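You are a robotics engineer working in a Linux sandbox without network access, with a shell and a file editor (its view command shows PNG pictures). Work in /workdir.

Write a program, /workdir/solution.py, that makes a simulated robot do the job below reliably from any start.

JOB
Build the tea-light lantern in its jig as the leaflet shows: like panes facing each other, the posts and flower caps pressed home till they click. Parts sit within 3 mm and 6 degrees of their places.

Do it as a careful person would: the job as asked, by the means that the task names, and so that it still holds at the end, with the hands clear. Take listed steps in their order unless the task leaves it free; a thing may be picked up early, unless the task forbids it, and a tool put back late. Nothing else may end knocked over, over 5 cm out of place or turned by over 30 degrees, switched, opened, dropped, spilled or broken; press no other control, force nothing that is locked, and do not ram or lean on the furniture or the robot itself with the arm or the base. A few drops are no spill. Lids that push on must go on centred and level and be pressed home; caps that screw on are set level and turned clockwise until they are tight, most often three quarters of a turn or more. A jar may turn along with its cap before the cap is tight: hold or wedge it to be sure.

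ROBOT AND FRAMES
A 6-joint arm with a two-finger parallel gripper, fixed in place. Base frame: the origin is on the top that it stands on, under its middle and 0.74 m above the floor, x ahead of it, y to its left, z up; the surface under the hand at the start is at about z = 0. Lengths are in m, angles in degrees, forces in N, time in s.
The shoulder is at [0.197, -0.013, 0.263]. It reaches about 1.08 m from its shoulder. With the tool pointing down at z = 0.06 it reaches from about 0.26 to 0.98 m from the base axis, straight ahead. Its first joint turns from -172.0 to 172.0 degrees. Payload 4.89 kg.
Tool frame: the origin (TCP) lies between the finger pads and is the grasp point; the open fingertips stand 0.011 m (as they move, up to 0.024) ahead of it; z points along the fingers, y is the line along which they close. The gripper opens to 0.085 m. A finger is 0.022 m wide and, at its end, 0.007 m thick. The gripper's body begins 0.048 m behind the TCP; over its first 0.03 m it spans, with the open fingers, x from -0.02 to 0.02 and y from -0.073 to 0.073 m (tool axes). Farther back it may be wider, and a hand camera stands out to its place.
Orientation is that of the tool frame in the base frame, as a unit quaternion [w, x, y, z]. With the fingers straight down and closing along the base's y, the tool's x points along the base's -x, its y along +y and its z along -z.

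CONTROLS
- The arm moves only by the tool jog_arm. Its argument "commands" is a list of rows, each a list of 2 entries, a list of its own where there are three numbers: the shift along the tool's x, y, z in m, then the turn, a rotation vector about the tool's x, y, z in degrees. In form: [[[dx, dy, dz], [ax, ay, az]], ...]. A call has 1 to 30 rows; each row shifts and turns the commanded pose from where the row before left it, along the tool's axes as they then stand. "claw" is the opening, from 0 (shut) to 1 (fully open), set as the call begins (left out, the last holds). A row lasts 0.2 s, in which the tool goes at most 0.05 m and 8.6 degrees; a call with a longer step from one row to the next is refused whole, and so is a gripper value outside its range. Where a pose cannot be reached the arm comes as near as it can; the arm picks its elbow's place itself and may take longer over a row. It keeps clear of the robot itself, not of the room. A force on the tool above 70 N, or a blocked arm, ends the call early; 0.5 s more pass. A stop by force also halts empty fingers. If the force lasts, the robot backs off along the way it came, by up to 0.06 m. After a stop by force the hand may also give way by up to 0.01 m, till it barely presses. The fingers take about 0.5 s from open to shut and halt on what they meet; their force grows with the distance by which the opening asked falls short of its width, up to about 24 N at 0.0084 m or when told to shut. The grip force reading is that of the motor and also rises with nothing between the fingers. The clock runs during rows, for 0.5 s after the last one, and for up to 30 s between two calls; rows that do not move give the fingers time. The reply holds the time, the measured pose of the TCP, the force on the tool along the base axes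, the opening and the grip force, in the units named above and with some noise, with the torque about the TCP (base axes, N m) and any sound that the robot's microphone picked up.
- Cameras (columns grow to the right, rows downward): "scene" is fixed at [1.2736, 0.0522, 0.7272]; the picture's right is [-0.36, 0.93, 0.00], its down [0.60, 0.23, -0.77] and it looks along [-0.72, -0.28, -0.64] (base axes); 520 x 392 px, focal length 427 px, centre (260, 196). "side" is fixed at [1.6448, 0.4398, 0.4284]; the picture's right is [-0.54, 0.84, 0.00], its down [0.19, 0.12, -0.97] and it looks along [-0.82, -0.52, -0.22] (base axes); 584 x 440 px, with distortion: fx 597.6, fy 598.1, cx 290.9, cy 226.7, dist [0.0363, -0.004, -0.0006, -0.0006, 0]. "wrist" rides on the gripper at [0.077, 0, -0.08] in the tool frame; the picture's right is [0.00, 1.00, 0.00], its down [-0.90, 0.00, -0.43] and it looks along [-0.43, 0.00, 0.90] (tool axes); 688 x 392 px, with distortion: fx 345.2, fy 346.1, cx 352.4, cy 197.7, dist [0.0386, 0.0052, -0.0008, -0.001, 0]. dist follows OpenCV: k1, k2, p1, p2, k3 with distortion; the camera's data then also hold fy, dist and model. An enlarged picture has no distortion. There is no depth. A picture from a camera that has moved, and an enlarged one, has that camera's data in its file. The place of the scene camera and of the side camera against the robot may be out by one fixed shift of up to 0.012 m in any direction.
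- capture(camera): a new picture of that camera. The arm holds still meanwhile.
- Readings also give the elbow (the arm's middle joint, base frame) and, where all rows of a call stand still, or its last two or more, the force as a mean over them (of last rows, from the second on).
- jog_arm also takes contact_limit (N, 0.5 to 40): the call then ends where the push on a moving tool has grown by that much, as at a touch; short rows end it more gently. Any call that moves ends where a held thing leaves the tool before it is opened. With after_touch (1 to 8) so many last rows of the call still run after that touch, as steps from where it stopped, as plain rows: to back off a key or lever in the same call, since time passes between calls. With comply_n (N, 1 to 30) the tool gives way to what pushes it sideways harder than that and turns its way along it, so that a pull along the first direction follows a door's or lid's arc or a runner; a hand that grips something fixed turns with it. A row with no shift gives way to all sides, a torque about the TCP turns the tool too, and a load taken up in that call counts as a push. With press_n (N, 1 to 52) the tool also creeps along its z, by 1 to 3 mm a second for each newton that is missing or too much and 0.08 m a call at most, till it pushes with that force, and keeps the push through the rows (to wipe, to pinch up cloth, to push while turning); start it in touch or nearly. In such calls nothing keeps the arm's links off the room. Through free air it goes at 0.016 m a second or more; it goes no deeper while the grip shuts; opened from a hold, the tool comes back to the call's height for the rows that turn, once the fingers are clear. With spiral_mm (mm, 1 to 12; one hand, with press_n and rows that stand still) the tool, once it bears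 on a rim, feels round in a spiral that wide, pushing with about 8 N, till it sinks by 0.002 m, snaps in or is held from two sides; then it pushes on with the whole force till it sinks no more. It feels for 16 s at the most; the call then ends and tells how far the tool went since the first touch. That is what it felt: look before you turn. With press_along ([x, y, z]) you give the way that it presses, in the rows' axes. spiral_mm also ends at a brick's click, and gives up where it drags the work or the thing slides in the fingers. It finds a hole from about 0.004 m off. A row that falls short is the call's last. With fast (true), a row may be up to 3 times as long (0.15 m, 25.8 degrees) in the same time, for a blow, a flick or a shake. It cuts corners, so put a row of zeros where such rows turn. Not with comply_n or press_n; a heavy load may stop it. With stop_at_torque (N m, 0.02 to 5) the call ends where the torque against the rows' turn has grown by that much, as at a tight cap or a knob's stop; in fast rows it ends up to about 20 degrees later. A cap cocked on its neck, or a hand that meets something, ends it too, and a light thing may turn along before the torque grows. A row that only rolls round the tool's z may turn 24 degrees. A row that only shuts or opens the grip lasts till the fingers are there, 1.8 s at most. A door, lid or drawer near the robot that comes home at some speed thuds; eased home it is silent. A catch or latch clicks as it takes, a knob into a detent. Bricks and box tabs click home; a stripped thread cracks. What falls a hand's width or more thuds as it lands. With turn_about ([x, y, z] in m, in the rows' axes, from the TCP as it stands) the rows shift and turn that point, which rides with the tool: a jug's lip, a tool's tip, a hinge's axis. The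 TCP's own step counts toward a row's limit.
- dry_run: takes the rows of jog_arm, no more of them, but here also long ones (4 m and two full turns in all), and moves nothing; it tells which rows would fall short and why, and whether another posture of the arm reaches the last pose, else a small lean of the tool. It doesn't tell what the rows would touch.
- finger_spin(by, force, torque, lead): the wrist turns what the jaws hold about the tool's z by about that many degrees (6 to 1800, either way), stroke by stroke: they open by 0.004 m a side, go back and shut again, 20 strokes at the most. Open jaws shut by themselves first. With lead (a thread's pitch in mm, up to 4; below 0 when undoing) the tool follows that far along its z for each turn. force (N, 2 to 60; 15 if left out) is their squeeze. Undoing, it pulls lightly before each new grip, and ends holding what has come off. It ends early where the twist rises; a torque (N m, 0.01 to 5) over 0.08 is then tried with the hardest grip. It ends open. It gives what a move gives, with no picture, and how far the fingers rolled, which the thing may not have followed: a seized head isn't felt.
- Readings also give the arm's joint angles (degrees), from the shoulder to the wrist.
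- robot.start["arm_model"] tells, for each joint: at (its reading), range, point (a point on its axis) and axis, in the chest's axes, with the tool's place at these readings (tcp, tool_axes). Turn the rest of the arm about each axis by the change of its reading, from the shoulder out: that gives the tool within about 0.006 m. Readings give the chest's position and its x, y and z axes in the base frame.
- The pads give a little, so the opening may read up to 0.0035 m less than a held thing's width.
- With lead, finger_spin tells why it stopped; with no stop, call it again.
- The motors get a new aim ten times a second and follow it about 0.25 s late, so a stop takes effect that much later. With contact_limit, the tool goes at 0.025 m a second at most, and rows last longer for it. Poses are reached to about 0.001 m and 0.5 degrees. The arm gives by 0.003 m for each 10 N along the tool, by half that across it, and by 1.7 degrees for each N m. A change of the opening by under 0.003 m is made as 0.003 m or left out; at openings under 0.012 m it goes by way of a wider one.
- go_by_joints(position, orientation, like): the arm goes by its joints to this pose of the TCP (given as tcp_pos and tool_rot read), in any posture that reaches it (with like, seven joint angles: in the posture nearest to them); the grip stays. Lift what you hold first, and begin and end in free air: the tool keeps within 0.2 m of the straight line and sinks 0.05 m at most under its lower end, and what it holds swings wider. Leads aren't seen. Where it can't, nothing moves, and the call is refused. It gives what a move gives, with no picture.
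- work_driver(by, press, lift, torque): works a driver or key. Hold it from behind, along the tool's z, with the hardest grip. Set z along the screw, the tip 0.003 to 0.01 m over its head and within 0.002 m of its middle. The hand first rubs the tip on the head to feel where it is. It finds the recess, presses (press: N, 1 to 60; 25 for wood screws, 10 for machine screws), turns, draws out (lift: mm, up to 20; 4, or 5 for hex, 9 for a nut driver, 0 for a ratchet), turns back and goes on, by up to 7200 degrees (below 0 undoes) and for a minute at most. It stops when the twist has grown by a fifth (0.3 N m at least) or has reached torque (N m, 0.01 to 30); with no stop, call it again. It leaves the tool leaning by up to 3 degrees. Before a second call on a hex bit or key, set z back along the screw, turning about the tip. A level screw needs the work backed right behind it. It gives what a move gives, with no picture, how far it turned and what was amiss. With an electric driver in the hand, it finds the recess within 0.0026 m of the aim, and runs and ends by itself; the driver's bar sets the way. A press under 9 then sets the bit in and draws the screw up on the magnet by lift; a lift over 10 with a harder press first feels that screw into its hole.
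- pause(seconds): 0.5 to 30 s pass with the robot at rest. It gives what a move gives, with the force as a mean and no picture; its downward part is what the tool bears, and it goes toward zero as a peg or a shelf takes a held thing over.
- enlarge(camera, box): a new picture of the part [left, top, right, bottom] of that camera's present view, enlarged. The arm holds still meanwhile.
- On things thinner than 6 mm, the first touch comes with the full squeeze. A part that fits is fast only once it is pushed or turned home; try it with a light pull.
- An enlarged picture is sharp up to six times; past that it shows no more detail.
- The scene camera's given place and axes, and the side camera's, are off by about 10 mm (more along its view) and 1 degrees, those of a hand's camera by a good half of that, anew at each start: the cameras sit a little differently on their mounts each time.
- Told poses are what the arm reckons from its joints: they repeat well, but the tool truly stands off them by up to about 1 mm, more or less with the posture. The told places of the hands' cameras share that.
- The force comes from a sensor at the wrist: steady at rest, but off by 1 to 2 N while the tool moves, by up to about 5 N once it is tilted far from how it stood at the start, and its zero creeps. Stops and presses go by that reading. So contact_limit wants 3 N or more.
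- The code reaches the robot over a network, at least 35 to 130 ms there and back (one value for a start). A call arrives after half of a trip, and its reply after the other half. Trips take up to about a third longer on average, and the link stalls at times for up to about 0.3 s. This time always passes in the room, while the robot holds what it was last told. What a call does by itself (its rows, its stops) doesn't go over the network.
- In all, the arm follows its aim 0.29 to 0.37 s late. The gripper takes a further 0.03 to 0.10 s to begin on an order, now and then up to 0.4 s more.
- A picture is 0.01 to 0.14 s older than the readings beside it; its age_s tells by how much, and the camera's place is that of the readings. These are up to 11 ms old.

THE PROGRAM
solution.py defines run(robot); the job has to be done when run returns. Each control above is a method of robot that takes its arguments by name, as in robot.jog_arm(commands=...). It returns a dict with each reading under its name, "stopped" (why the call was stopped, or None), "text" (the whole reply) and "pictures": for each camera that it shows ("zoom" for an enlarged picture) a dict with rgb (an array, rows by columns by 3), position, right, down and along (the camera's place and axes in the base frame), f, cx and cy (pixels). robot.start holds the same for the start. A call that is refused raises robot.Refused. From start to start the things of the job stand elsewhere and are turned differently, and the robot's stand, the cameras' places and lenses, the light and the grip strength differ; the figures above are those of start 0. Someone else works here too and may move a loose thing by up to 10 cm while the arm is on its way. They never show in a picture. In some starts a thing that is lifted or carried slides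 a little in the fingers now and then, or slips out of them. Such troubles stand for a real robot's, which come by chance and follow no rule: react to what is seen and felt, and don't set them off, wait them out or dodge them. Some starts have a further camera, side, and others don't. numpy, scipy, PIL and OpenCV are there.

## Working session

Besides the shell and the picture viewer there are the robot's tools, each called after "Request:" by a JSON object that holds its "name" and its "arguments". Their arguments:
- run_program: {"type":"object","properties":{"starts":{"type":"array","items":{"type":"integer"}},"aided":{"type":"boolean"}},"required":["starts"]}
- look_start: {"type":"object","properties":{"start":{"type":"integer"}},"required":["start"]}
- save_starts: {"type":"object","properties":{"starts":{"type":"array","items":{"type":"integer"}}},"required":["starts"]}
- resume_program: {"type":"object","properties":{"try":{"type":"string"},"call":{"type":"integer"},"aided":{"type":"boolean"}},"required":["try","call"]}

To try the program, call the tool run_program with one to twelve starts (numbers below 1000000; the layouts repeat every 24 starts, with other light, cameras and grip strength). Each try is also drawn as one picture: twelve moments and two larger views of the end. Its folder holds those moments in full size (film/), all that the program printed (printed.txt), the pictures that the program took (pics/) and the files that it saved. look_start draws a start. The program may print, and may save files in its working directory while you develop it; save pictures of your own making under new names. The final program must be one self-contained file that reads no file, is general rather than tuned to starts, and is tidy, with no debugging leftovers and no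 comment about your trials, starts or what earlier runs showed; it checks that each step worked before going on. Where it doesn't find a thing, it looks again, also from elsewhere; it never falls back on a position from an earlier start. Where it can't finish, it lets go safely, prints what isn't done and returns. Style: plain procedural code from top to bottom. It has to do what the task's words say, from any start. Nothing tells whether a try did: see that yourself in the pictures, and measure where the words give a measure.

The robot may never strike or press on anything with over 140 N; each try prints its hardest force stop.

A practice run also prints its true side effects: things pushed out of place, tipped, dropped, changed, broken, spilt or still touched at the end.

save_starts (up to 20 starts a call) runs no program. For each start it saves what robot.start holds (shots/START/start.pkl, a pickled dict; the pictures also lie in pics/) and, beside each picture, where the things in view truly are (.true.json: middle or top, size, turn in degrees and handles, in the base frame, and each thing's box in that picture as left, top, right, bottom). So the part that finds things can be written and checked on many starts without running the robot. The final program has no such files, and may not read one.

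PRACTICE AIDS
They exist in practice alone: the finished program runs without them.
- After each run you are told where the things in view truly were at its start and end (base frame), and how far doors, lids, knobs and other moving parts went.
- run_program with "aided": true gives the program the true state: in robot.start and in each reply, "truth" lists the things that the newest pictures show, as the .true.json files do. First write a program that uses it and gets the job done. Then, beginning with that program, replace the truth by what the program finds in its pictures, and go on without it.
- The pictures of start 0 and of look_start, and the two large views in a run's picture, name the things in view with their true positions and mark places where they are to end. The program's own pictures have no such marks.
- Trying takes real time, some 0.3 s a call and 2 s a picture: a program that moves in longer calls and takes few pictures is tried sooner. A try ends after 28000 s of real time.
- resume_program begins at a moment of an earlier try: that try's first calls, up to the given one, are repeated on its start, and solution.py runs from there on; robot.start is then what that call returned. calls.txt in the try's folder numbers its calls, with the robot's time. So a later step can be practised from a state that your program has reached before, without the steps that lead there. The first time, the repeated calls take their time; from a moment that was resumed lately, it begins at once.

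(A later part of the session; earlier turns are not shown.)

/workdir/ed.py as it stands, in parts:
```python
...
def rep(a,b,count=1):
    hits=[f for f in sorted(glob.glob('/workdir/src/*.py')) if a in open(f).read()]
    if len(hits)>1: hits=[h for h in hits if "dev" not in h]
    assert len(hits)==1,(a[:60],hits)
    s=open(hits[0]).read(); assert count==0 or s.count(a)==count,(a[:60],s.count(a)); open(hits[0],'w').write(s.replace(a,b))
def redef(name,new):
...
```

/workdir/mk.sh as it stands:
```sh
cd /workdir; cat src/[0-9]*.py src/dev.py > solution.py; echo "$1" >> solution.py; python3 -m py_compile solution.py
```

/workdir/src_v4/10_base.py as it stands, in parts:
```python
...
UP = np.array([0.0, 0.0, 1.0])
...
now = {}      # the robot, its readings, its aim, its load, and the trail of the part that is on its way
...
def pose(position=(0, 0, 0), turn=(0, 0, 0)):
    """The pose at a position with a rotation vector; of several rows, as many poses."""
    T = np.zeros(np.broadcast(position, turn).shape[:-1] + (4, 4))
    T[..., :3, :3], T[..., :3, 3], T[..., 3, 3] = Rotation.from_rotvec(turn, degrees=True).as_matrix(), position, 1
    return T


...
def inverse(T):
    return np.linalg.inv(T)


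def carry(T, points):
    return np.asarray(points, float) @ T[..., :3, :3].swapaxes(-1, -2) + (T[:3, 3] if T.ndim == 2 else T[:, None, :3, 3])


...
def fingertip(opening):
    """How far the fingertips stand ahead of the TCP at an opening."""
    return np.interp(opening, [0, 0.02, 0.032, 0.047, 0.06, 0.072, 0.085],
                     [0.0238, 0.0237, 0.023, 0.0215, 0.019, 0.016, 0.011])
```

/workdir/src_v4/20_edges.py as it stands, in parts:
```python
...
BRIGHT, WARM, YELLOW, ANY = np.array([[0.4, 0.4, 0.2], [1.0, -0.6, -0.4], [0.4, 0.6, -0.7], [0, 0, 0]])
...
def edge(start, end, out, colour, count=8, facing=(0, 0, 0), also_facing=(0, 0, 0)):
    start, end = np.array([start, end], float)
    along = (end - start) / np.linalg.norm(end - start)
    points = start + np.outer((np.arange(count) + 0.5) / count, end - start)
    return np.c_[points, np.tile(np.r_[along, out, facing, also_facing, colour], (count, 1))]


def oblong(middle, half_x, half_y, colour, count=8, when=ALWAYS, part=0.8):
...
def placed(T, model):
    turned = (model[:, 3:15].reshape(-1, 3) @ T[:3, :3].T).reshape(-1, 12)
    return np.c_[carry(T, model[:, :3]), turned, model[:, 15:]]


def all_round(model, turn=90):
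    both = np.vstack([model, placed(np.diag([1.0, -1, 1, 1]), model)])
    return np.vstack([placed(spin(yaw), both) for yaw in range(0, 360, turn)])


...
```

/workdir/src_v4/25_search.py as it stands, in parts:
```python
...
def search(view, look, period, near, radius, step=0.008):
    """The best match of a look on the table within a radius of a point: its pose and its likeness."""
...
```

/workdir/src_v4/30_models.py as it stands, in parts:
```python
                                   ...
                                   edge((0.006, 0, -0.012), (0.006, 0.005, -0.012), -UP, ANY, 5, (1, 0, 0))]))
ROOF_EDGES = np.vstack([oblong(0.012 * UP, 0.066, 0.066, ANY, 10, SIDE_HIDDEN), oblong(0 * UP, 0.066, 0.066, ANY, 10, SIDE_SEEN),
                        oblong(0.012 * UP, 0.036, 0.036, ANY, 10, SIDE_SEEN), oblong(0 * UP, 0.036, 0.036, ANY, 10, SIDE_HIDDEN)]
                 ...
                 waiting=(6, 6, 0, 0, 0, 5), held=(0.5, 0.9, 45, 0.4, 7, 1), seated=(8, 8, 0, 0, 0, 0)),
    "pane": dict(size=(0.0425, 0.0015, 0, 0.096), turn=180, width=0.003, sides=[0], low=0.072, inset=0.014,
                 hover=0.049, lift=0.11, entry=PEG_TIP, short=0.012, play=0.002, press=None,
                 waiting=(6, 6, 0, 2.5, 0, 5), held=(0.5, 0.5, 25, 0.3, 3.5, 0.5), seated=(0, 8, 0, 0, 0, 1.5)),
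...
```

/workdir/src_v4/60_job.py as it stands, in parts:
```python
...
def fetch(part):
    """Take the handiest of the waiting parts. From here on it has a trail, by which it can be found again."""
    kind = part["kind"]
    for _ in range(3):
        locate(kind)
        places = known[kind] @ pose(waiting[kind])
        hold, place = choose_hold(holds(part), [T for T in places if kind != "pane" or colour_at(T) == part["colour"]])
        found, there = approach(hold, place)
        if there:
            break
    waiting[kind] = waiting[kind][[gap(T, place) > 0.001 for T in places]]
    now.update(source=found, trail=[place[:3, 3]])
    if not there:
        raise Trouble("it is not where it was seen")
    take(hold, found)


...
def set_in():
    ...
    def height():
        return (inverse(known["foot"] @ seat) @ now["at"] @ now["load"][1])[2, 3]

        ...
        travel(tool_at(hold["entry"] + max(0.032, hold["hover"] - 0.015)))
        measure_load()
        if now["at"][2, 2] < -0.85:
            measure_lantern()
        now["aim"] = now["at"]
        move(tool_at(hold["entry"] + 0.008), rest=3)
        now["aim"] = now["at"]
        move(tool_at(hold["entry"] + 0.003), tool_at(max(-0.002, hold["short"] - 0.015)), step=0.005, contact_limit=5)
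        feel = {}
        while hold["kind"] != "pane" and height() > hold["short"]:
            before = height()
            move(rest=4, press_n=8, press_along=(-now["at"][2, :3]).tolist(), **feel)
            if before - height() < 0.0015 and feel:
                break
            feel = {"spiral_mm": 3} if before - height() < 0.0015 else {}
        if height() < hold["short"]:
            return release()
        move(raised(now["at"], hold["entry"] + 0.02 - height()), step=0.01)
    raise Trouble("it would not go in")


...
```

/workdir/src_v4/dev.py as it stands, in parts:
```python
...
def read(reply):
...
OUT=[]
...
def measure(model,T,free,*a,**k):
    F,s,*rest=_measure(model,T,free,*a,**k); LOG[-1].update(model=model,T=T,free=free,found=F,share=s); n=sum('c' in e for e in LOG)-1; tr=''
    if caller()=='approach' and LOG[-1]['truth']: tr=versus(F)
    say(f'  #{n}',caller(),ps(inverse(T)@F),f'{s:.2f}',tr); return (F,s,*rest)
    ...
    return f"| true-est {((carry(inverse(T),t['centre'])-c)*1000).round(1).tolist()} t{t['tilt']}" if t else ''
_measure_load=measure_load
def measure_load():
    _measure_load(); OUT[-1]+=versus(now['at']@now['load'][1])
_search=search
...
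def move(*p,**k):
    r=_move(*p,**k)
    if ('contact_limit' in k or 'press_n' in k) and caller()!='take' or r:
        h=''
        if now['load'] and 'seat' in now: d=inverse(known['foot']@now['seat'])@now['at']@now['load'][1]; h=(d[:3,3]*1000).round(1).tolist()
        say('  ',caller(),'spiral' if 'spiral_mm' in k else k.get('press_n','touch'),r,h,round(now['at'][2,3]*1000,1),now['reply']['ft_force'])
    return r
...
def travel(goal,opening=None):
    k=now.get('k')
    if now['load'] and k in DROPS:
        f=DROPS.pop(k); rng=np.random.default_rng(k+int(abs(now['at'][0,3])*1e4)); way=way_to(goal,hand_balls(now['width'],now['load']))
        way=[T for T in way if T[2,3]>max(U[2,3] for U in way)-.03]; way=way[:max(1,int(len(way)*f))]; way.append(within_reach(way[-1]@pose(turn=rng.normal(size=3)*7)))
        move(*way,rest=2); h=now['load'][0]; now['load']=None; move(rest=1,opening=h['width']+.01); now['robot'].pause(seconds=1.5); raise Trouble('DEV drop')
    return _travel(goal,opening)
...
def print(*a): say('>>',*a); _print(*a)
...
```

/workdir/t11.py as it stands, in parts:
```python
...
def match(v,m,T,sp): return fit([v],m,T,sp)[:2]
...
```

View /workdir/pics/a.png

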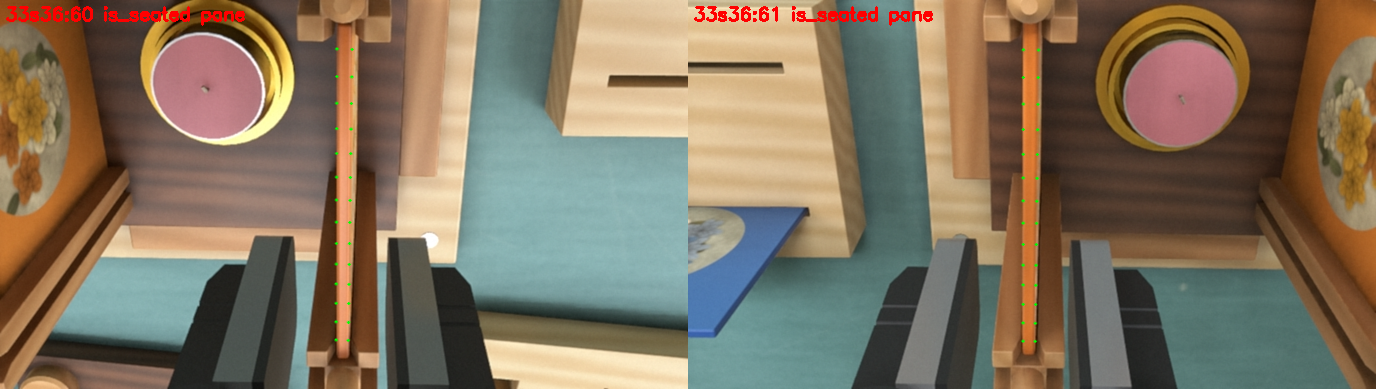

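```bash
cd /workdir && python3 - <<'E'
from ed import *
rep('''ROOF_EDGES = np.vstack([oblong(0.012''','''TIP_EDGES = all_round(np.vstack([edge((0.0045, 0, 0), (0.0045, 0.0016, 0), -UP, BRIGHT, 10, (1, 0, 0)),
                                 edge((0.009, 0.0066, 0), (0.009, 0.0082, 0), -UP, ANY, 5, (1, 0, 0)),
                                 edge((0.006, 0, -0.0111), (0.006, 0.0015, -0.0111), -UP, ANY, 4, (1, 0, 0)),
                                 edge((0.009, 0.009, 0.002), (0.009, 0.009, 0.015), (0, 1, 0), ANY, 4, (1, 0, 0)),
                                 edge((0.009, 0.0021, 0.005), (0.009, 0.0021, 0.015), (0, -1, 0), BRIGHT, 4, (1, 0, 0))]))
ROOF_EDGES = np.vstack([oblong(0.012''')
redef('measure_load','''
def measure_load(edges, spans):
    """Measure how the part sits in the fingers, where it may have slid or swung. A round part rights
    itself on its seat, so only its place counts."""
    hold, held = now["load"]
    pivot = pose(carry(inverse(held), (fingertip(hold["width"]) - hold["inset"]) * UP))
    believed = now["at"] @ held @ pivot
    found, share, _ = measure(placed(inverse(pivot), edges), believed, spans)
    if hold["turn"] < 90:
        found[:3, :3] = believed[:3, :3]
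    if share > 0.3:
        now["load"] = hold, inverse(now["at"]) @ found @ inverse(pivot)
''')
rep('''        measure_load()
        if now["at"][2, 2]''','''        measure_load(hold.get("held_edges", hold["edges"]), hold["held"])
        if hold["kind"] == "post":
            measure_load(TIP_EDGES, (0, 0, 0, 0.4, 3.5, 0))
        if now["at"][2, 2]''')
rep('''        feel = {}
        while hold["kind"] != "pane" and height() > hold["short"]:
            before = height()
            move(rest=4, press_n=8, press_along=(-now["at"][2, :3]).tolist(), **feel)
            if before - height() < 0.0015 and feel:
                break
            feel = {"spiral_mm": 3} if before - height() < 0.0015 else {}
''','''        for feel in ({}, {}, {"spiral_mm": 2.5}):
            if hold["kind"] != "pane" and height() > hold["short"]:
                move(rest=4, press_n=8, press_along=(-now["at"][2, :3]).tolist(), **feel)
''')
rep('''    for _ in range(3):
        travel(tool_at''','''    for _ in range(4):
        travel(tool_at''')
rep('''low=0.072, inset=0.014,
                 hover=0.049, lift=0.11''','''low=0.06, inset=0.02,
                 hover=0.061, lift=0.11''')
s=open('src/dev.py').read()
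s=s.replace('''def measure_load():
    _measure_load(); OUT''','''def measure_load(*a):
    _measure_load(*a); OUT''')
open('src/dev.py','w').write(s)
E
grep -n "hover" src/[0-9]*.py | cut -c1-170; python3 sim.py 0 1 2 3 4 5 6 7 8 9 10 11 12 13 14 15 16 17 18 19 20 21 22 23 2>&1 | cut -c1-200
```

```text
src/30_models.py:36:# inset: how far up the pads its middle lies.  hover, lift: what clears it, and what clears its neighbours.
src/30_models.py:42:                hover=0.033, lift=0.04, entry=0.0042, short=0.003, play=0.0025, press=None,
src/30_models.py:45:                      hover=0.036, lift=0.04, entry=0.009, short=0.007, play=0.0028, press=None,
src/30_models.py:48:                 hover=0.071, lift=0.13, entry=0.012, short=0.004, play=0.002, press=PEG_TIP,
src/30_models.py:51:                 hover=0.061, lift=0.11, entry=PEG_TIP, short=0.012, play=0.002, press=None,
src/30_models.py:54:                       inset=0.005, hover=0.035, lift=0.04, entry=0.009, short=0.004, play=0.0018, press=None,
src/30_models.py:57:                hover=0.036, lift=0.03, entry=0.005, short=0.008, play=0.002, press=0.006,
src/60_job.py:36:        low = dict(low=0.002, inset=0.009, hover=0.06, lift=0.04)
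src/60_job.py:89:    travel(backed_off(place @ hold["grip"], hold["hover"]), opening_for(hold))
src/60_job.py:100:    move(backed_off(grasp, hold["hover"] - 0.015))
src/60_job.py:118:    move(now["at"] @ pose(-0.02 * UP), within_reach(raised(now["at"] @ pose(-0.02 * UP), hold["hover"] - 0.02)))
src/60_job.py:215:        travel(tool_at(hold["entry"] + max(0.032, hold["hover"] - 0.015)))
src/60_job.py:238:    travel(raised(place @ hold["grip"], hold["hover"]), opening_for(hold))
0 The lantern is built.
    445 s {'smin': 0.232, 'smax': 0.803, 'roll': 138.354, 'wall': 0.062} [('fetch', 'tea light', 30), ('fetch', 'post', -10), ('fetch', 'cap', -10), ('fetch', 'cap', -20), ('fetch', 'cap', 20), ('fetc
1 The lantern is built.
    443 s {'smin': 0.254, 'smax': 0.806, 'roll': 157.971, 'wall': 0.082} [('fetch', 'tea light', -40), ('fetch', 'cap', 10), ('fetch', 'cap', 20), ('fetch', 'cap', 30), ('fetch', 'cap', 20)] 5
2 The lantern is built.
    436 s {'smin': 0.208, 'smax': 0.793, 'roll': 143.236, 'wall': 0.089} [('fetch', 'post', -10), ('fetch', 'post', -20), ('fetch', 'cap', -10)] 5
3 The lantern is built.
    458 s {'smin': 0.225, 'smax': 0.807, 'roll': 151.982, 'wall': 0.012} [('fetch', 'post', 10), ('fetch', 'pane', 10), ('fetch', 'pane', -40), ('fetch', 'pane', -20), ('fetch', 'pane', 30)] 5
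4 The lantern is built.
    442 s {'smin': 0.221, 'smax': 0.781, 'roll': 139.736, 'wall': 0.08} [('fetch', 'post', -10), ('fetch', 'cap', 20), ('fetch', 'cap', 20), ('fetch', 'cap', 20), ('fetch', 'cap', 10)] 5
5 The lantern is built.
    459 s {'smin': 0.218, 'smax': 0.8, 'roll': 155.512, 'wall': 0.018} [('fetch', 'tea light', 30), ('fetch', 'post', 10), ('fetch', 'post', 30), ('fetch', 'cap', -10), ('fetch', 'cap', -20)] 5
6 The lantern is built.
    454 s {'smin': 0.211, 'smax': 0.807, 'roll': 109.408, 'wall': 0.018} [('fetch', 'tea light', -20), ('fetch', 'post', 10), ('fetch', 'post', 20), ('fetch', 'pane', 20), ('fetch', 'pane', 10), ('fet
7 The lantern is built.
    445 s {'smin': 0.208, 'smax': 0.806, 'roll': 151.695, 'wall': 0.061} [('fetch', 'post', -10), ('fetch', 'post', -20), ('fetch', 'cap', 10), ('fetch', 'cap', 10), ('fetch', 'cap', 20), ('fetch', 'c
8 The lantern is built.
    450 s {'smin': 0.173, 'smax': 0.793, 'roll': 150.579, 'wall': 0.081} [('fetch', 'post', -10), ('fetch', 'post', -20), ('fetch', 'cap', 10), ('fetch', 'cap', 10), ('fetch', 'cap', 20), ('fetch', 'c
9 The lantern is built.
    449 s {'smin': 0.201, 'smax': 0.808, 'roll': 151.883, 'wall': 0.057} [('fetch', 'post', -10), ('fetch', 'post', -20), ('fetch', 'cap', 10), ('fetch', 'cap', 20), ('fetch', 'cap', 20), ('fetch', 'c
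10 The lantern is built.
    445 s {'smin': 0.204, 'smax': 0.807, 'roll': 147.297, 'wall': 0.085} [('fetch', 'post', 10), ('fetch', 'post', -10), ('fetch', 'cap', -10), ('fetch', 'cap', 20)] 5
11 The lantern is built.
    443 s {'smin': 0.204, 'smax': 0.786, 'roll': 141.02, 'wall': 0.072} [('fetch', 'post', -10), ('fetch', 'post', -20), ('fetch', 'cap', 10), ('fetch', 'cap', 20)] 4
12 The lantern is built.
    452 s {'smin': 0.222, 'smax': 0.803, 'roll': 120.345, 'wall': 0.097} [('fetch', 'pane', 10), ('fetch', 'cap', -10)] 5
13 The lantern is built.
    448 s {'smin': 0.196, 'smax': 0.794, 'roll': 162.353, 'wall': 0.048} [('fetch', 'post', 10), ('fetch', 'post', 20), ('fetch', 'pane', -10), ('fetch', 'cap', -10), ('fetch', 'cap', 20), ('fetch', '
14 The lantern is built.
    456 s {'smin': 0.22, 'smax': 0.798, 'roll': 135.382, 'wall': 0.021} [('fetch', 'post', 10), ('fetch', 'post', 20), ('fetch', 'pane', 20), ('fetch', 'pane', 20), ('fetch', 'cap', -10), ('fetch', 'c
15 The lantern is built.
    448 s {'smin': 0.173, 'smax': 0.793, 'roll': 144.51, 'wall': 0.051} [('fetch', 'post', 20), ('fetch', 'post', -10), ('fetch', 'cap', 10), ('fetch', 'cap', 10), ('fetch', 'cap', 20), ('fetch', 'cap
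16 The lantern is built.
    449 s {'smin': 0.196, 'smax': 0.77, 'roll': 135.706, 'wall': 0.029} [('fetch', 'tea light', 40), ('fetch', 'post', -10), ('fetch', 'pane', -10)] 5
17 The lantern is built.
    437 s {'smin': 0.193, 'smax': 0.781, 'roll': 147.194, 'wall': 0.096} [('fetch', 'cap', 10), ('fetch', 'cap', 10), ('fetch', 'cap', 10), ('fetch', 'cap', 10)] 5
18 The lantern is built.
    452 s {'smin': 0.231, 'smax': 0.769, 'roll': 120.783, 'wall': 0.03} [('fetch', 'post', 10), ('fetch', 'pane', 20), ('fetch', 'pane', 20), ('fetch', 'cap', -10), ('fetch', 'cap', -20), ('fetch', 'c
19 The lantern is built.
    446 s {'smin': 0.197, 'smax': 0.787, 'roll': 150.911, 'wall': 0.077} [('fetch', 'post', 10), ('fetch', 'post', -20), ('fetch', 'cap', 20), ('fetch', 'cap', 20), ('fetch', 'cap', 20), ('fetch', 'ca
20 The lantern is built.
    435 s {'smin': 0.21, 'smax': 0.77, 'roll': 137.498, 'wall': 0.069} [('fetch', 'post', -10), ('fetch', 'post', -20)] 5
21 The lantern is built.
    441 s {'smin': 0.195, 'smax': 0.793, 'roll': 147.406, 'wall': 0.086} [('fetch', 'post', 10), ('fetch', 'post', 20), ('fetch', 'cap', 10), ('fetch', 'cap', 30), ('fetch', 'cap', 40)] 5
22 The lantern is built.
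    450 s {'smin': 0.197, 'smax': 0.796, 'roll': 150.234, 'wall': 0.063} [('fetch', 'post', -10), ('fetch', 'cap', 20), ('fetch', 'cap', 30), ('fetch', 'cap', 40)] 5
23 The lantern is built.
    449 s {'smin': 0.181, 'smax': 0.782, 'roll': 147.53, 'wall': 0.069} [('fetch', 'post', 10), ('fetch', 'post', 10), ('fetch', 'post', -20), ('fetch', 'cap', 10), ('fetch', 'cap', 20), ('fetch', 'ca
```

```bash
cd /workdir && bash mk.sh "ONLY=[2,3,4,5,6,7,8]; DROPS={6:.5,8:.8}"; tail -1 solution.py
```

```text
ONLY=[2,3,4,5,6,7,8]; DROPS={6:.5,8:.8}
```

Request:
{"name": "run_program", "arguments": {"starts": [3,47,49,50,52,54,57,60], "aided": true}}

```text
start 3: the program ran to its end; ended at 503 s after 283 calls; force stops 0; side effects: none; picture: runs/035_start3/film.png
truly, at the start (base frame, m): brass cup middle [0.364, -0.585, 0.006], turned -99.0 degrees; pink tea light middle [0.043, -0.666, 0.008], turned -97.0 degrees; orange pane middle [0.354, -0.836, 0.054], turned -112.0 degrees; blue pane middle [0.311, -0.943, 0.054], turned -112.0 degrees; orange pane middle [0.364, -0.964, 0.054], turned -112.0 degrees; blue pane middle [0.407, -0.857, 0.054], turned -112.0 degrees; roof frame middle [0.155, -0.288, 0.011], turned 85.0 degrees; corner post middle [0.077, -0.747, 0.068], turned -73.0 degrees; corner post middle [0.093, -0.799, 0.068], turned -73.0 degrees; corner post middle [0.109, -0.852, 0.068], turned -73.0 degrees; corner post middle [0.125, -0.905, 0.068], turned -73.0 degrees; flower cap middle [0.296, -0.265, 0.026], turned -106.0 degrees; flower cap middle [0.346, -0.279, 0.026], turned -56.0 degrees; flower cap middle [0.396, -0.294, 0.026], turned -6.0 degrees; flower cap middle [0.445, -0.308, 0.026], turned 44.0 degrees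; leaflet middle [0.565, -0.607, 0.133], turned -89.0 degrees
truly, at the end (base frame, m): brass cup middle [0.364, -0.585, 0.006], turned -99.0 degrees; pink tea light middle [0.043, -0.666, 0.008], turned -97.0 degrees; orange pane middle [0.235, -0.551, 0.075], turned -180.0 degrees; blue pane middle [0.305, -0.94, 0.054], turned -113.0 degrees; orange pane middle [0.235, -0.648, 0.075], turned -180.0 degrees; blue pane middle [0.188, -0.6, 0.075], turned -90.0 degrees; roof frame middle [0.155, -0.288, 0.011], turned 85.0 degrees; corner post middle [0.283, -0.551, 0.075], turned 0.0 degrees; corner post middle [0.187, -0.552, 0.075], turned -90.0 degrees; corner post middle [0.187, -0.648, 0.075], turned -91.0 degrees; corner post middle [0.283, -0.647, 0.075], turned -90.0 degrees; flower cap middle [0.296, -0.265, 0.026], turned -106.0 degrees; flower cap middle [0.346, -0.279, 0.026], turned -56.0 degrees; flower cap middle [0.396, -0.294, 0.026], turned -6.0 degrees; flower cap middle [0.445, -0.308, 0.026], turned 44.0 degrees; lantern foot middle [0.235, -0.6, 0.02], turned -90.0 degrees
The pane: DEV drop.
The pane: DEV drop.
The pane: the fingers did not close on it.
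The pane: it has to be put down and taken anew.
The lantern is built.

start 47: the program ran to its end; ended at 477 s after 268 calls; force stops 0; side effects: none; picture: runs/035_start47/film.png
truly, at the start (base frame, m): brass cup middle [0.389, 0.247, 0.006], turned 153.0 degrees; pink tea light middle [0.548, 0.31, 0.008], turned -149.0 degrees; orange pane middle [0.526, -0.04, 0.054], turned -159.0 degrees; blue pane middle [0.419, -0.082, 0.054], turned -159.0 degrees; orange pane middle [0.44, -0.135, 0.054], turned -159.0 degrees; blue pane middle [0.547, -0.093, 0.054], turned -159.0 degrees; roof frame middle [0.811, 0.291, 0.011], turned -125.0 degrees; corner post middle [0.384, 0.086, 0.068], turned -119.0 degrees; corner post middle [0.357, 0.038, 0.068], turned -119.0 degrees; corner post middle [0.331, -0.01, 0.068], turned -119.0 degrees; corner post middle [0.304, -0.058, 0.068], turned -119.0 degrees; flower cap middle [0.814, 0.608, 0.026], turned -171.0 degrees; flower cap middle [0.822, 0.556, 0.026], turned -121.0 degrees; flower cap middle [0.83, 0.505, 0.026], turned -71.0 degrees; flower cap middle [0.838, 0.454, 0.026], turned -21.0 degrees
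truly, at the end (base frame, m): brass cup middle [0.389, 0.247, 0.006], turned 153.0 degrees; pink tea light middle [0.548, 0.31, 0.008], turned -149.0 degrees; orange pane middle [0.557, 0.222, 0.075], turned -135.0 degrees; blue pane middle [0.419, -0.081, 0.054], turned -159.0 degrees; orange pane middle [0.625, 0.153, 0.075], turned -134.0 degrees; blue pane middle [0.557, 0.154, 0.075], turned 136.0 degrees; roof frame middle [0.811, 0.291, 0.011], turned -125.0 degrees; corner post middle [0.59, 0.255, 0.075], turned -134.0 degrees; corner post middle [0.523, 0.187, 0.075], turned -135.0 degrees; corner post middle [0.591, 0.119, 0.075], turned -135.0 degrees; corner post middle [0.659, 0.188, 0.075], turned -45.0 degrees; flower cap middle [0.814, 0.608, 0.026], turned -171.0 degrees; flower cap middle [0.822, 0.556, 0.026], turned -121.0 degrees; flower cap middle [0.83, 0.505, 0.026], turned -71.0 degrees; flower cap middle [0.838, 0.454, 0.026], turned -21.0 degrees; lantern foot middle [0.591, 0.187, 0.02], turned -135.0 degrees
The pane: DEV drop.
The pane: the hand has no room or reach for it.
The pane: DEV drop.
The lantern is built.

start 49: the program ran to its end; ended at 524 s after 299 calls; force stops 0; side effects: none; picture: runs/035_start49/film.png
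truly, at the start (base frame, m): brass cup middle [0.801, -0.182, 0.006], turned 99.0 degrees; pink tea light middle [1.06, -0.29, 0.008], turned 101.0 degrees; orange pane middle [0.376, -0.397, 0.054], turned -173.0 degrees; blue pane middle [0.262, -0.411, 0.054], turned -173.0 degrees; orange pane middle [0.268, -0.468, 0.054], turned -173.0 degrees; blue pane middle [0.382, -0.454, 0.054], turned -173.0 degrees; roof frame middle [0.543, -0.081, 0.011], turned 176.0 degrees; corner post middle [0.402, -0.294, 0.068], turned -172.0 degrees; corner post middle [0.347, -0.302, 0.068], turned -172.0 degrees; corner post middle [0.293, -0.31, 0.068], turned -172.0 degrees; corner post middle [0.239, -0.317, 0.068], turned -172.0 degrees; flower cap middle [0.941, -0.238, 0.026], turned -180.0 degrees; flower cap middle [0.941, -0.29, 0.026], turned -130.0 degrees; flower cap middle [0.942, -0.342, 0.026], turned -80.0 degrees; flower cap middle [0.942, -0.394, 0.026], turned -30.0 degrees; lantern foot middle [0.55, -0.285, 0.02], turned 180.0 degrees
truly, at the end (base frame, m): brass cup middle [0.801, -0.182, 0.006], turned 99.0 degrees; pink tea light middle [1.06, -0.29, 0.008], turned 101.0 degrees; orange pane middle [0.549, -0.333, 0.075], turned 180.0 degrees; blue pane middle [0.262, -0.412, 0.054], turned -173.0 degrees; orange pane middle [0.549, -0.237, 0.075], turned -180.0 degrees; blue pane middle [0.501, -0.285, 0.075], turned 90.0 degrees; roof frame middle [0.543, -0.081, 0.011], turned 176.0 degrees; corner post middle [0.597, -0.237, 0.075], turned 180.0 degrees; corner post middle [0.501, -0.237, 0.075], turned 180.0 degrees; corner post middle [0.501, -0.333, 0.075], turned 180.0 degrees; corner post middle [0.597, -0.333, 0.075], turned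 -90.0 degrees; flower cap middle [0.941, -0.238, 0.026], turned -180.0 degrees; flower cap middle [0.941, -0.29, 0.026], turned -130.0 degrees; flower cap middle [0.942, -0.342, 0.026], turned -80.0 degrees; flower cap middle [0.942, -0.394, 0.026], turned -30.0 degrees; lantern foot middle [0.549, -0.285, 0.02], turned 180.0 degrees
The pane: DEV drop.
The pane: DEV drop.
The pane: it has to be put down and taken anew.
The lantern is built.

start 50: the program ran to its end; ended at 589 s after 316 calls; force stops 0; side effects: none; picture: runs/035_start50/film.png
truly, at the start (base frame, m): brass cup middle [0.639, -0.122, 0.006], turned 7.0 degrees; pink tea light middle [0.542, -0.1, 0.008], turned -101.0 degrees; orange pane middle [0.394, -0.388, 0.054], turned -175.0 degrees; blue pane middle [0.279, -0.399, 0.054], turned -175.0 degrees; orange pane middle [0.284, -0.456, 0.054], turned -175.0 degrees; blue pane middle [0.399, -0.445, 0.054], turned -175.0 degrees; roof frame middle [0.715, -0.258, 0.011], turned -177.0 degrees; corner post middle [0.406, -0.176, 0.068], turned 163.0 degrees; corner post middle [0.354, -0.16, 0.068], turned 163.0 degrees; corner post middle [0.301, -0.144, 0.068], turned 163.0 degrees; corner post middle [0.249, -0.128, 0.068], turned 163.0 degrees; flower cap middle [0.924, -0.175, 0.026], turned 167.0 degrees; flower cap middle [0.912, -0.226, 0.026], turned -143.0 degrees; flower cap middle [0.9, -0.276, 0.026], turned -93.0 degrees; flower cap middle [0.889, -0.327, 0.026], turned -43.0 degrees; pane stand middle [0.339, -0.422, 0.013], turned -175.0 degrees
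truly, at the end (base frame, m): brass cup middle [0.639, -0.122, 0.006], turned 7.0 degrees; pink tea light middle [0.542, -0.1, 0.008], turned -101.0 degrees; orange pane middle [0.549, -0.238, 0.075], turned 0.0 degrees; blue pane middle [0.279, -0.399, 0.054], turned -175.0 degrees; orange pane middle [0.55, -0.334, 0.075], turned 180.0 degrees; blue pane middle [0.502, -0.286, 0.075], turned 90.0 degrees; roof frame middle [0.715, -0.258, 0.011], turned -177.0 degrees; corner post middle [0.597, -0.238, 0.075], turned -180.0 degrees; corner post middle [0.501, -0.238, 0.075], turned 180.0 degrees; corner post middle [0.501, -0.334, 0.075], turned 180.0 degrees; corner post middle [0.597, -0.334, 0.075], turned -180.0 degrees; flower cap middle [0.924, -0.175, 0.026], turned 167.0 degrees; flower cap middle [0.912, -0.226, 0.026], turned -143.0 degrees; flower cap middle [0.9, -0.276, 0.026], turned -93.0 degrees; flower cap middle [0.889, -0.327, 0.026], turned -43.0 degrees; lantern foot middle [0.549, -0.286, 0.02], turned 180.0 degrees
The pane: DEV drop.
The pane: DEV drop.
The pane: it has to be put down and taken anew.
The lantern is built.

start 52: the program ran to its end; ended at 373 s after 218 calls; force stops 0; side effects: none; picture: runs/035_start52/film.png
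truly, at the start (base frame, m): brass cup middle [0.708, -0.192, 0.006], turned 113.0 degrees; pink tea light middle [0.751, -0.099, 0.008], turned 116.0 degrees; orange pane middle [0.34, -0.332, 0.054], turned -150.0 degrees; blue pane middle [0.241, -0.39, 0.054], turned -150.0 degrees; orange pane middle [0.27, -0.439, 0.054], turned -150.0 degrees; blue pane middle [0.369, -0.381, 0.054], turned -150.0 degrees; roof frame middle [0.783, -0.421, 0.011], turned 94.0 degrees; corner post middle [0.474, -0.085, 0.068], turned -155.0 degrees; corner post middle [0.424, -0.108, 0.068], turned -155.0 degrees; corner post middle [0.374, -0.131, 0.068], turned -155.0 degrees; corner post middle [0.324, -0.155, 0.068], turned -155.0 degrees; flower cap middle [0.965, -0.148, 0.026], turned 168.0 degrees; flower cap middle [0.955, -0.199, 0.026], turned -142.0 degrees; flower cap middle [0.944, -0.25, 0.026], turned -92.0 degrees; flower cap middle [0.933, -0.301, 0.026], turned -42.0 degrees; pane stand middle [0.305, -0.386, 0.013], turned -150.0 degrees
truly, at the end (base frame, m): brass cup middle [0.708, -0.192, 0.006], turned 113.0 degrees; pink tea light middle [0.751, -0.099, 0.008], turned 116.0 degrees; orange pane middle [0.437, -0.28, 0.016], turned 25.0 degrees; blue pane middle [0.242, -0.391, 0.054], turned -150.0 degrees; orange pane middle [0.269, -0.439, 0.054], turned -150.0 degrees; blue pane middle [0.369, -0.381, 0.054], turned -150.0 degrees; roof frame middle [0.783, -0.421, 0.011], turned 94.0 degrees; corner post middle [0.598, -0.238, 0.075], turned -180.0 degrees; corner post middle [0.502, -0.238, 0.075], turned 180.0 degrees; corner post middle [0.502, -0.334, 0.075], turned -180.0 degrees; corner post middle [0.598, -0.334, 0.075], turned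 -179.0 degrees; flower cap middle [0.965, -0.148, 0.026], turned 168.0 degrees; flower cap middle [0.955, -0.199, 0.026], turned -142.0 degrees; flower cap middle [0.944, -0.25, 0.026], turned -92.0 degrees; flower cap middle [0.933, -0.301, 0.026], turned -42.0 degrees; lantern foot middle [0.55, -0.286, 0.02], turned -180.0 degrees
The pane: DEV drop.
The pane: the fingers met something on their way down.
The pane: the fingers met something on their way down.
The pane: the fingers met something on their way down.
The pane: the fingers met something on their way down.
Stopped, as the pane could not be set in. Not done: post, post, pane, pane, pane, pane, roof frame, cap, cap, cap, cap.

start 54: the program ran to its end; ended at 506 s after 287 calls; force stops 0; side effects: none; picture: runs/035_start54/film.png
truly, at the start (base frame, m): brass cup middle [0.408, -0.417, 0.006], turned -55.0 degrees; pink tea light middle [0.271, -0.133, 0.008], turned -59.0 degrees; orange pane middle [0.801, -0.295, 0.054], turned -58.0 degrees; blue pane middle [0.861, -0.393, 0.054], turned -58.0 degrees; orange pane middle [0.91, -0.363, 0.054], turned -58.0 degrees; blue pane middle [0.849, -0.265, 0.054], turned -58.0 degrees; roof frame middle [0.453, -0.137, 0.011], turned -137.0 degrees; corner post middle [0.632, -0.52, 0.068], turned -28.0 degrees; corner post middle [0.68, -0.546, 0.068], turned -28.0 degrees; corner post middle [0.728, -0.572, 0.068], turned -28.0 degrees; corner post middle [0.777, -0.598, 0.068], turned -28.0 degrees; flower cap middle [0.364, 0.054, 0.026], turned -69.0 degrees; flower cap middle [0.412, 0.073, 0.026], turned -19.0 degrees; flower cap middle [0.46, 0.092, 0.026], turned 31.0 degrees; flower cap middle [0.509, 0.111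, 0.026], turned 81.0 degrees; lantern foot middle [0.591, -0.258, 0.02], turned -45.0 degrees
truly, at the end (base frame, m): brass cup middle [0.409, -0.418, 0.006], turned -55.0 degrees; pink tea light middle [0.271, -0.133, 0.008], turned -59.0 degrees; orange pane middle [0.556, -0.225, 0.075], turned 45.0 degrees; blue pane middle [0.862, -0.393, 0.054], turned -58.0 degrees; orange pane middle [0.623, -0.292, 0.075], turned -135.0 degrees; blue pane middle [0.556, -0.292, 0.075], turned -45.0 degrees; roof frame middle [0.453, -0.137, 0.011], turned -137.0 degrees; corner post middle [0.522, -0.258, 0.075], turned -45.0 degrees; corner post middle [0.59, -0.19, 0.075], turned -45.0 degrees; corner post middle [0.59, -0.326, 0.075], turned -45.0 degrees; corner post middle [0.658, -0.258, 0.075], turned -135.0 degrees; flower cap middle [0.364, 0.054, 0.026], turned -69.0 degrees; flower cap middle [0.412, 0.073, 0.026], turned -19.0 degrees; flower cap middle [0.46, 0.092, 0.026], turned 31.0 degrees; flower cap middle [0.509, 0.111, 0.026], turned 81.0 degrees; lantern foot middle [0.59, -0.258, 0.02], turned -45.0 degrees
The pane: DEV drop.
The pane: it has to be put down and taken anew.
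The pane: it has to be put down and taken anew.
The pane: DEV drop.
The lantern is built.

start 57: the program ran to its end; ended at 584 s after 307 calls; force stops 0; side effects: none; picture: runs/035_start57/film.png
truly, at the start (base frame, m): brass cup middle [0.791, -0.124, 0.006], turned 40.0 degrees; pink tea light middle [0.605, -0.102, 0.008], turned 65.0 degrees; orange pane middle [0.291, -0.339, 0.054], turned -160.0 degrees; blue pane middle [0.182, -0.377, 0.054], turned -160.0 degrees; orange pane middle [0.201, -0.431, 0.054], turned -160.0 degrees; blue pane middle [0.31, -0.392, 0.054], turned -160.0 degrees; roof frame middle [0.758, -0.317, 0.011], turned -58.0 degrees; corner post middle [0.419, -0.071, 0.068], turned -161.0 degrees; corner post middle [0.367, -0.089, 0.068], turned -161.0 degrees; corner post middle [0.315, -0.107, 0.068], turned -161.0 degrees; corner post middle [0.263, -0.125, 0.068], turned -161.0 degrees; flower cap middle [0.932, -0.213, 0.026], turned -178.0 degrees; flower cap middle [0.934, -0.265, 0.026], turned -128.0 degrees; flower cap middle [0.936, -0.317, 0.026], turned -78.0 degrees; flower cap middle [0.937, -0.369, 0.026], turned -28.0 degrees; pane stand middle [0.246, -0.385, 0.013], turned -160.0 degrees
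truly, at the end (base frame, m): brass cup middle [0.791, -0.124, 0.006], turned 40.0 degrees; pink tea light middle [0.605, -0.102, 0.008], turned 65.0 degrees; orange pane middle [0.551, -0.333, 0.075], turned 180.0 degrees; blue pane middle [0.182, -0.377, 0.054], turned -160.0 degrees; orange pane middle [0.55, -0.238, 0.075], turned 0.0 degrees; blue pane middle [0.502, -0.285, 0.075], turned 90.0 degrees; roof frame middle [0.758, -0.317, 0.011], turned -58.0 degrees; corner post middle [0.598, -0.237, 0.075], turned 179.0 degrees; corner post middle [0.502, -0.237, 0.075], turned -180.0 degrees; corner post middle [0.503, -0.333, 0.075], turned -180.0 degrees; corner post middle [0.599, -0.333, 0.075], turned -180.0 degrees; flower cap middle [0.932, -0.213, 0.026], turned -178.0 degrees; flower cap middle [0.934, -0.265, 0.026], turned -128.0 degrees; flower cap middle [0.936, -0.317, 0.026], turned -78.0 degrees; flower cap middle [0.937, -0.369, 0.026], turned -28.0 degrees; lantern foot middle [0.55, -0.285, 0.02], turned -180.0 degrees
The pane: DEV drop.
The pane: the fingers did not close on it.
The pane: it has to be put down and taken anew.
The pane: DEV drop.
The lantern is built.

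start 60: the program ran to its end; ended at 336 s after 198 calls; force stops 0; side effects: none; picture: runs/035_start60/film.png
truly, at the start (base frame, m): brass cup middle [0.742, -0.228, 0.006], turned -164.0 degrees; pink tea light middle [0.513, -0.02, 0.008], turned 72.0 degrees; orange pane middle [0.721, -0.388, 0.054], turned -45.0 degrees; blue pane middle [0.803, -0.469, 0.054], turned -45.0 degrees; orange pane middle [0.843, -0.428, 0.054], turned -45.0 degrees; blue pane middle [0.761, -0.348, 0.054], turned -45.0 degrees; roof frame middle [0.393, -0.375, 0.011], turned -51.0 degrees; corner post middle [0.563, -0.456, 0.068], turned -51.0 degrees; corner post middle [0.598, -0.498, 0.068], turned -51.0 degrees; corner post middle [0.633, -0.54, 0.068], turned -51.0 degrees; corner post middle [0.668, -0.583, 0.068], turned -51.0 degrees; flower cap middle [0.369, 0.028, 0.026], turned -63.0 degrees; flower cap middle [0.416, 0.052, 0.026], turned -13.0 degrees; flower cap middle [0.462, 0.076, 0.026], turned 37.0 degrees; flower cap middle [0.508, 0.1, 0.026], turned 87.0 degrees; peg strip middle [0.439, 0.064, 0.014], turned -63.0 degrees
truly, at the end (base frame, m): brass cup middle [0.742, -0.228, 0.006], turned -164.0 degrees; pink tea light middle [0.513, -0.02, 0.008], turned 72.0 degrees; orange pane middle [0.722, -0.404, 0.028], turned -140.0 degrees; blue pane middle [0.801, -0.472, 0.054], turned -44.0 degrees; orange pane middle [0.843, -0.428, 0.054], turned -44.0 degrees; blue pane middle [0.763, -0.345, 0.054], turned -44.0 degrees; roof frame middle [0.393, -0.375, 0.011], turned -51.0 degrees; corner post middle [0.658, -0.258, 0.075], turned -45.0 degrees; corner post middle [0.59, -0.326, 0.075], turned -45.0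 degrees; corner post middle [0.522, -0.258, 0.075], turned -45.0 degrees; corner post middle [0.59, -0.19, 0.075], turned -45.0 degrees; flower cap middle [0.369, 0.028, 0.026], turned -63.0 degrees; flower cap middle [0.416, 0.052, 0.026], turned -13.0 degrees; flower cap middle [0.462, 0.076, 0.026], turned 37.0 degrees; flower cap middle [0.508, 0.1, 0.026], turned 87.0 degrees; post stand middle [0.615, -0.519, 0.01], turned -51.0 degrees
The pane: DEV drop.
The pane: the hand has no room or reach for it.
The pane: the hand has no room or reach for it.
The pane: the hand has no room or reach for it.
The pane: the hand has no room or reach for it.
Stopped, as the pane could not be set in. Not done: post, post, pane, pane, pane, pane, roof frame, cap, cap, cap, cap.
```

```bash
cd /workdir && python3 r2.py 35 | cut -c1-220; cat > posts.py <<'E'
import re,glob,sys
from collections import Counter
C=Counter()
for run in sys.argv[2:]:
  for d in sorted(glob.glob(f'runs/{int(run):03d}_start*')):
    kind=None;row=[]
    for l in list(open(d+'/out.txt'))+['0 cap']:
        m=re.match(r'\s*\d+ (cup|tea light|post|pane|roof frame|cap) ?(\w*)$',l)
        if m:
            if row:
                s=' '.join(row); C[' '.join(r.split(':')[0] for r in row if ':' in r)]+=1
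                if 'sp:' in s or s.count('to:')>1: print(d[5:],s)
            kind=m.group(1); row=[]; continue
        if kind!=sys.argv[1]: continue
        m=re.search(r'grip .* tilt (\S+)',l)
        if m: row.append('T'+m.group(1)[:-2])
        m=re.search(r'#(\d+) measure_load (\[.*?\]) (\[.*?\]) ([\d.]+).*true-est (\[.*?\]) t(\d+)',l)
        if m: row.append(f"#{m.group(1)} z{eval(m.group(2))[2]} r{eval(m.group(3))[1]} s{m.group(4)} e{m.group(5).replace(' ','')}")
        m=re.search(r'set_in (\w+) (\w+) (\[.*?\])',l)
        if m: row.append(f"{m.group(1)[:2]}:{eval(m.group(3))[2]}")
print(C)
E
python3 posts.py post 35
```

```text
== 035_start3
87 spiral  OK
208 !thud  >> pane: DEV drop.
273 .61 .79 #47 [243,-858,2] t90 e1.7 tilt-45 room2.16. touch  OK
325   >> pane: DEV drop.
371 .74 .76 #62 [295,-771,2] t89 e1.8 tilt0 room-0.3. touch  >> pane: the fingers did not close on it.
423 .75 .71 #69 [290,-771,2] t91 e1.3 tilt0 room-0.3. touch  >> pane: it has to be put down and taken anew.
500 downT .73 .81 #76 [234,-792,2] t89 e0.7 tilt-45 room2.22. touch  >> lantern is built.
== 035_start47
86 spiral  OK
158 spiral  OK
212 !thud  >> pane: DEV drop.
264 .85 .88 #46 [526,83,13] t92 e0.2 tilt-25 room2.3. touch  >> pane: the hand has no room or reach for it.
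352 downT .88 .74 #53 [681,437,2] t90 e0.6 tilt-45 room2.72. touch  OK
402 !thud  >> pane: DEV drop.
474 .72 .83 #71 [513,60,1] t90 e0.6 tilt-35 room1.3. touch  >> lantern is built.
== 035_start49
196 !thud  >> pane: DEV drop.
346 .28x .27x .22x .26x .25x .24x .71 .67 #65 [434,-392,40] t90 e0.5 tilt-35 room9.23.  OK
393 !thud  >> pane: DEV drop.
438 .92 .90 #83 [436,-444,27] t90 e0.7 tilt0 room-0.26. touch  >> pane: it has to be put down and taken anew.
522 downT .79 .82 #90 [784,-422,1] t90 e0.8 tilt-45 room1.21. touch  >> lantern is built.
== 035_start50
117 spiral  OK
204 !thud  >> pane: DEV drop.
407 .21x .18x .14x .24x .22x .16x .17x .16x .89 .89 #70 [176,-283,1] t89 e1.1 tilt-45 room1.17. touch  OK
456 !thud  >> pane: DEV drop.
507 .92 .90 #88 [421,-418,28] t90 e1.0 tilt0 room-0.26. touch  >> pane: it has to be put down and taken anew.
586 downT .91 .89 #95 [784,-421,2] t91 e1.1 tilt-45 room1.17. touch  >> lantern is built.
== 035_start52
189 !thud  >> pane: DEV drop.
236 .74 .81 #48 [438,-280,16] t96 e0.8 tilt-25 room2.3. touch  >> pane: the fingers met something on their way down.
284 .75 .74 #55 [438,-279,17] t83 e1.1 tilt25 room2.3. touch  >> pane: the fingers met something on their way down.
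328 .72 .87 #62 [438,-280,17] t85 e0.9 tilt-25 room2.3. touch  >> pane: the fingers met something on their way down.
371 .68 .83 #69 [438,-280,16] t84 e1.0 tilt25 room2.3. touch  >> pane: the fingers met something on their way down.
371   >> Stopped, as the pane could not be set in. Not done: post,
== 035_start54
202 !thud  >> pane: DEV drop.
250 .78 .88 #47 [710,-273,29] t125 e0.6 tilt0 room14.22.  >> pane: it has to be put down and taken anew.
306 downT !thud, .52 .67 #56 [363,-372,7] t83 e0.5 tilt0 room4.38.  >> pane: it has to be put down and taken anew.
382 downT .65 .75 #63 [326,-263,2] t90 e0.6 tilt-45 room2.35. touch  OK
433   >> pane: DEV drop.
504 .86 .82 #79 [698,-380,1] t90 e0.6 tilt-45 room1.15. touch  >> lantern is built.
== 035_start57
106 spiral  OK
261 spiral spiral  OK
279 !thud  >> pane: DEV drop.
334 .80 .90 #54 [519,-407,13] t77 e0.3 tilt0 room8.16. touch touch  >> pane: the fingers did not close on it.
384 .88 .88 #63 [532,-406,14] t104 e0.9 tilt0 room10.16. touch  >> pane: it has to be put down and taken anew.
462 downT .74 .70 #70 [551,-16,1] t90 e0.7 tilt-45 room1.17. touch  OK
513   >> pane: DEV drop.
581 .87 .90 #86 [330,-327,27] t89 e0.7 tilt-35 room1.3. touch  >> lantern is built.
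== 035_start60
189 !thud  >> pane: DEV drop.
224 .69 .77 #45 [722,-404,28] t91 e0.2 >> pane: the hand has no room or reach for it.
259 .77 .74 #52 [722,-404,27] t90 e0.5 >> pane: the hand has no room or reach for it.
294 .81 .75 #59 [722,-404,28] t91 e0.2 >> pane: the hand has no room or reach for it.
332 .68 .85 #66 [722,-404,27] t90 e0.6 >> pane: the hand has no room or reach for it.
332   >> Stopped, as the pane could not be set in. Not done: post,
035_start3 T0 #15 z-0.2 r-0.5 s0.66 e[-0.7,-0.0,0.4] #16 z0.0 r0.2 s0.98 e[-0.6,-0.1,0.4] to:10.6 8:10.6 8:10.6 sp:1.1
035_start47 T0 #14 z-0.1 r0.1 s0.78 e[-0.8,-0.5,0.6] #15 z0.0 r0.1 s0.94 e[-0.7,-0.5,0.6] to:10.0 8:10.0 8:9.9 sp:0.7
035_start47 T20 #26 z0.3 r1.7 s0.67 e[1.0,0.0,0.9] #27 z0.0 r-2.0 s0.96 e[-0.2,0.1,0.9] to:10.7 8:10.6 8:10.3 sp:0.7
035_start50 T0 #20 z-1.0 r0.0 s0.75 e[-0.7,-0.2,0.0] #21 z-0.0 r0.1 s1.00 e[-0.7,-0.2,0.0] to:10.5 8:10.5 8:10.4 sp:1.0
035_start57 T0 #16 z-0.2 r1.3 s0.72 e[0.7,-0.7,1.1] #17 z0.0 r-1.5 s0.61 e[-0.2,-0.7,1.1] to:10.1 8:10.1 8:4.7 sp:-0.5
035_start57 T-20 #34 z-0.1 r-0.1 s0.75 e[-0.2,-0.2,0.7] #35 z0.0 r2.6 s0.52 e[1.4,-0.3,0.7] to:11.1 8:11.0 8:11.0 sp:10.0 #37 z0.9 r-2.5 s0.79 e[-0.1,0.0,0.6] #38 z0.0 r2.6 s0.52 e[1.5,0.0,0.6] to:10.9 8:10.8 8:10.8 sp:9.6 #40 z0.2 r-4.0 s0.79 e[0.0,-0.5,2.1] #41 z0.0 r0.0 s0.57 e[0.0,-0.5,2.1] to:-0.5
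Counter({'to': 13, 'to 8': 11, 'to 8 8 sp': 5, 'to 8 8': 2, 'to 8 8 sp to 8 8 sp to': 1})
```

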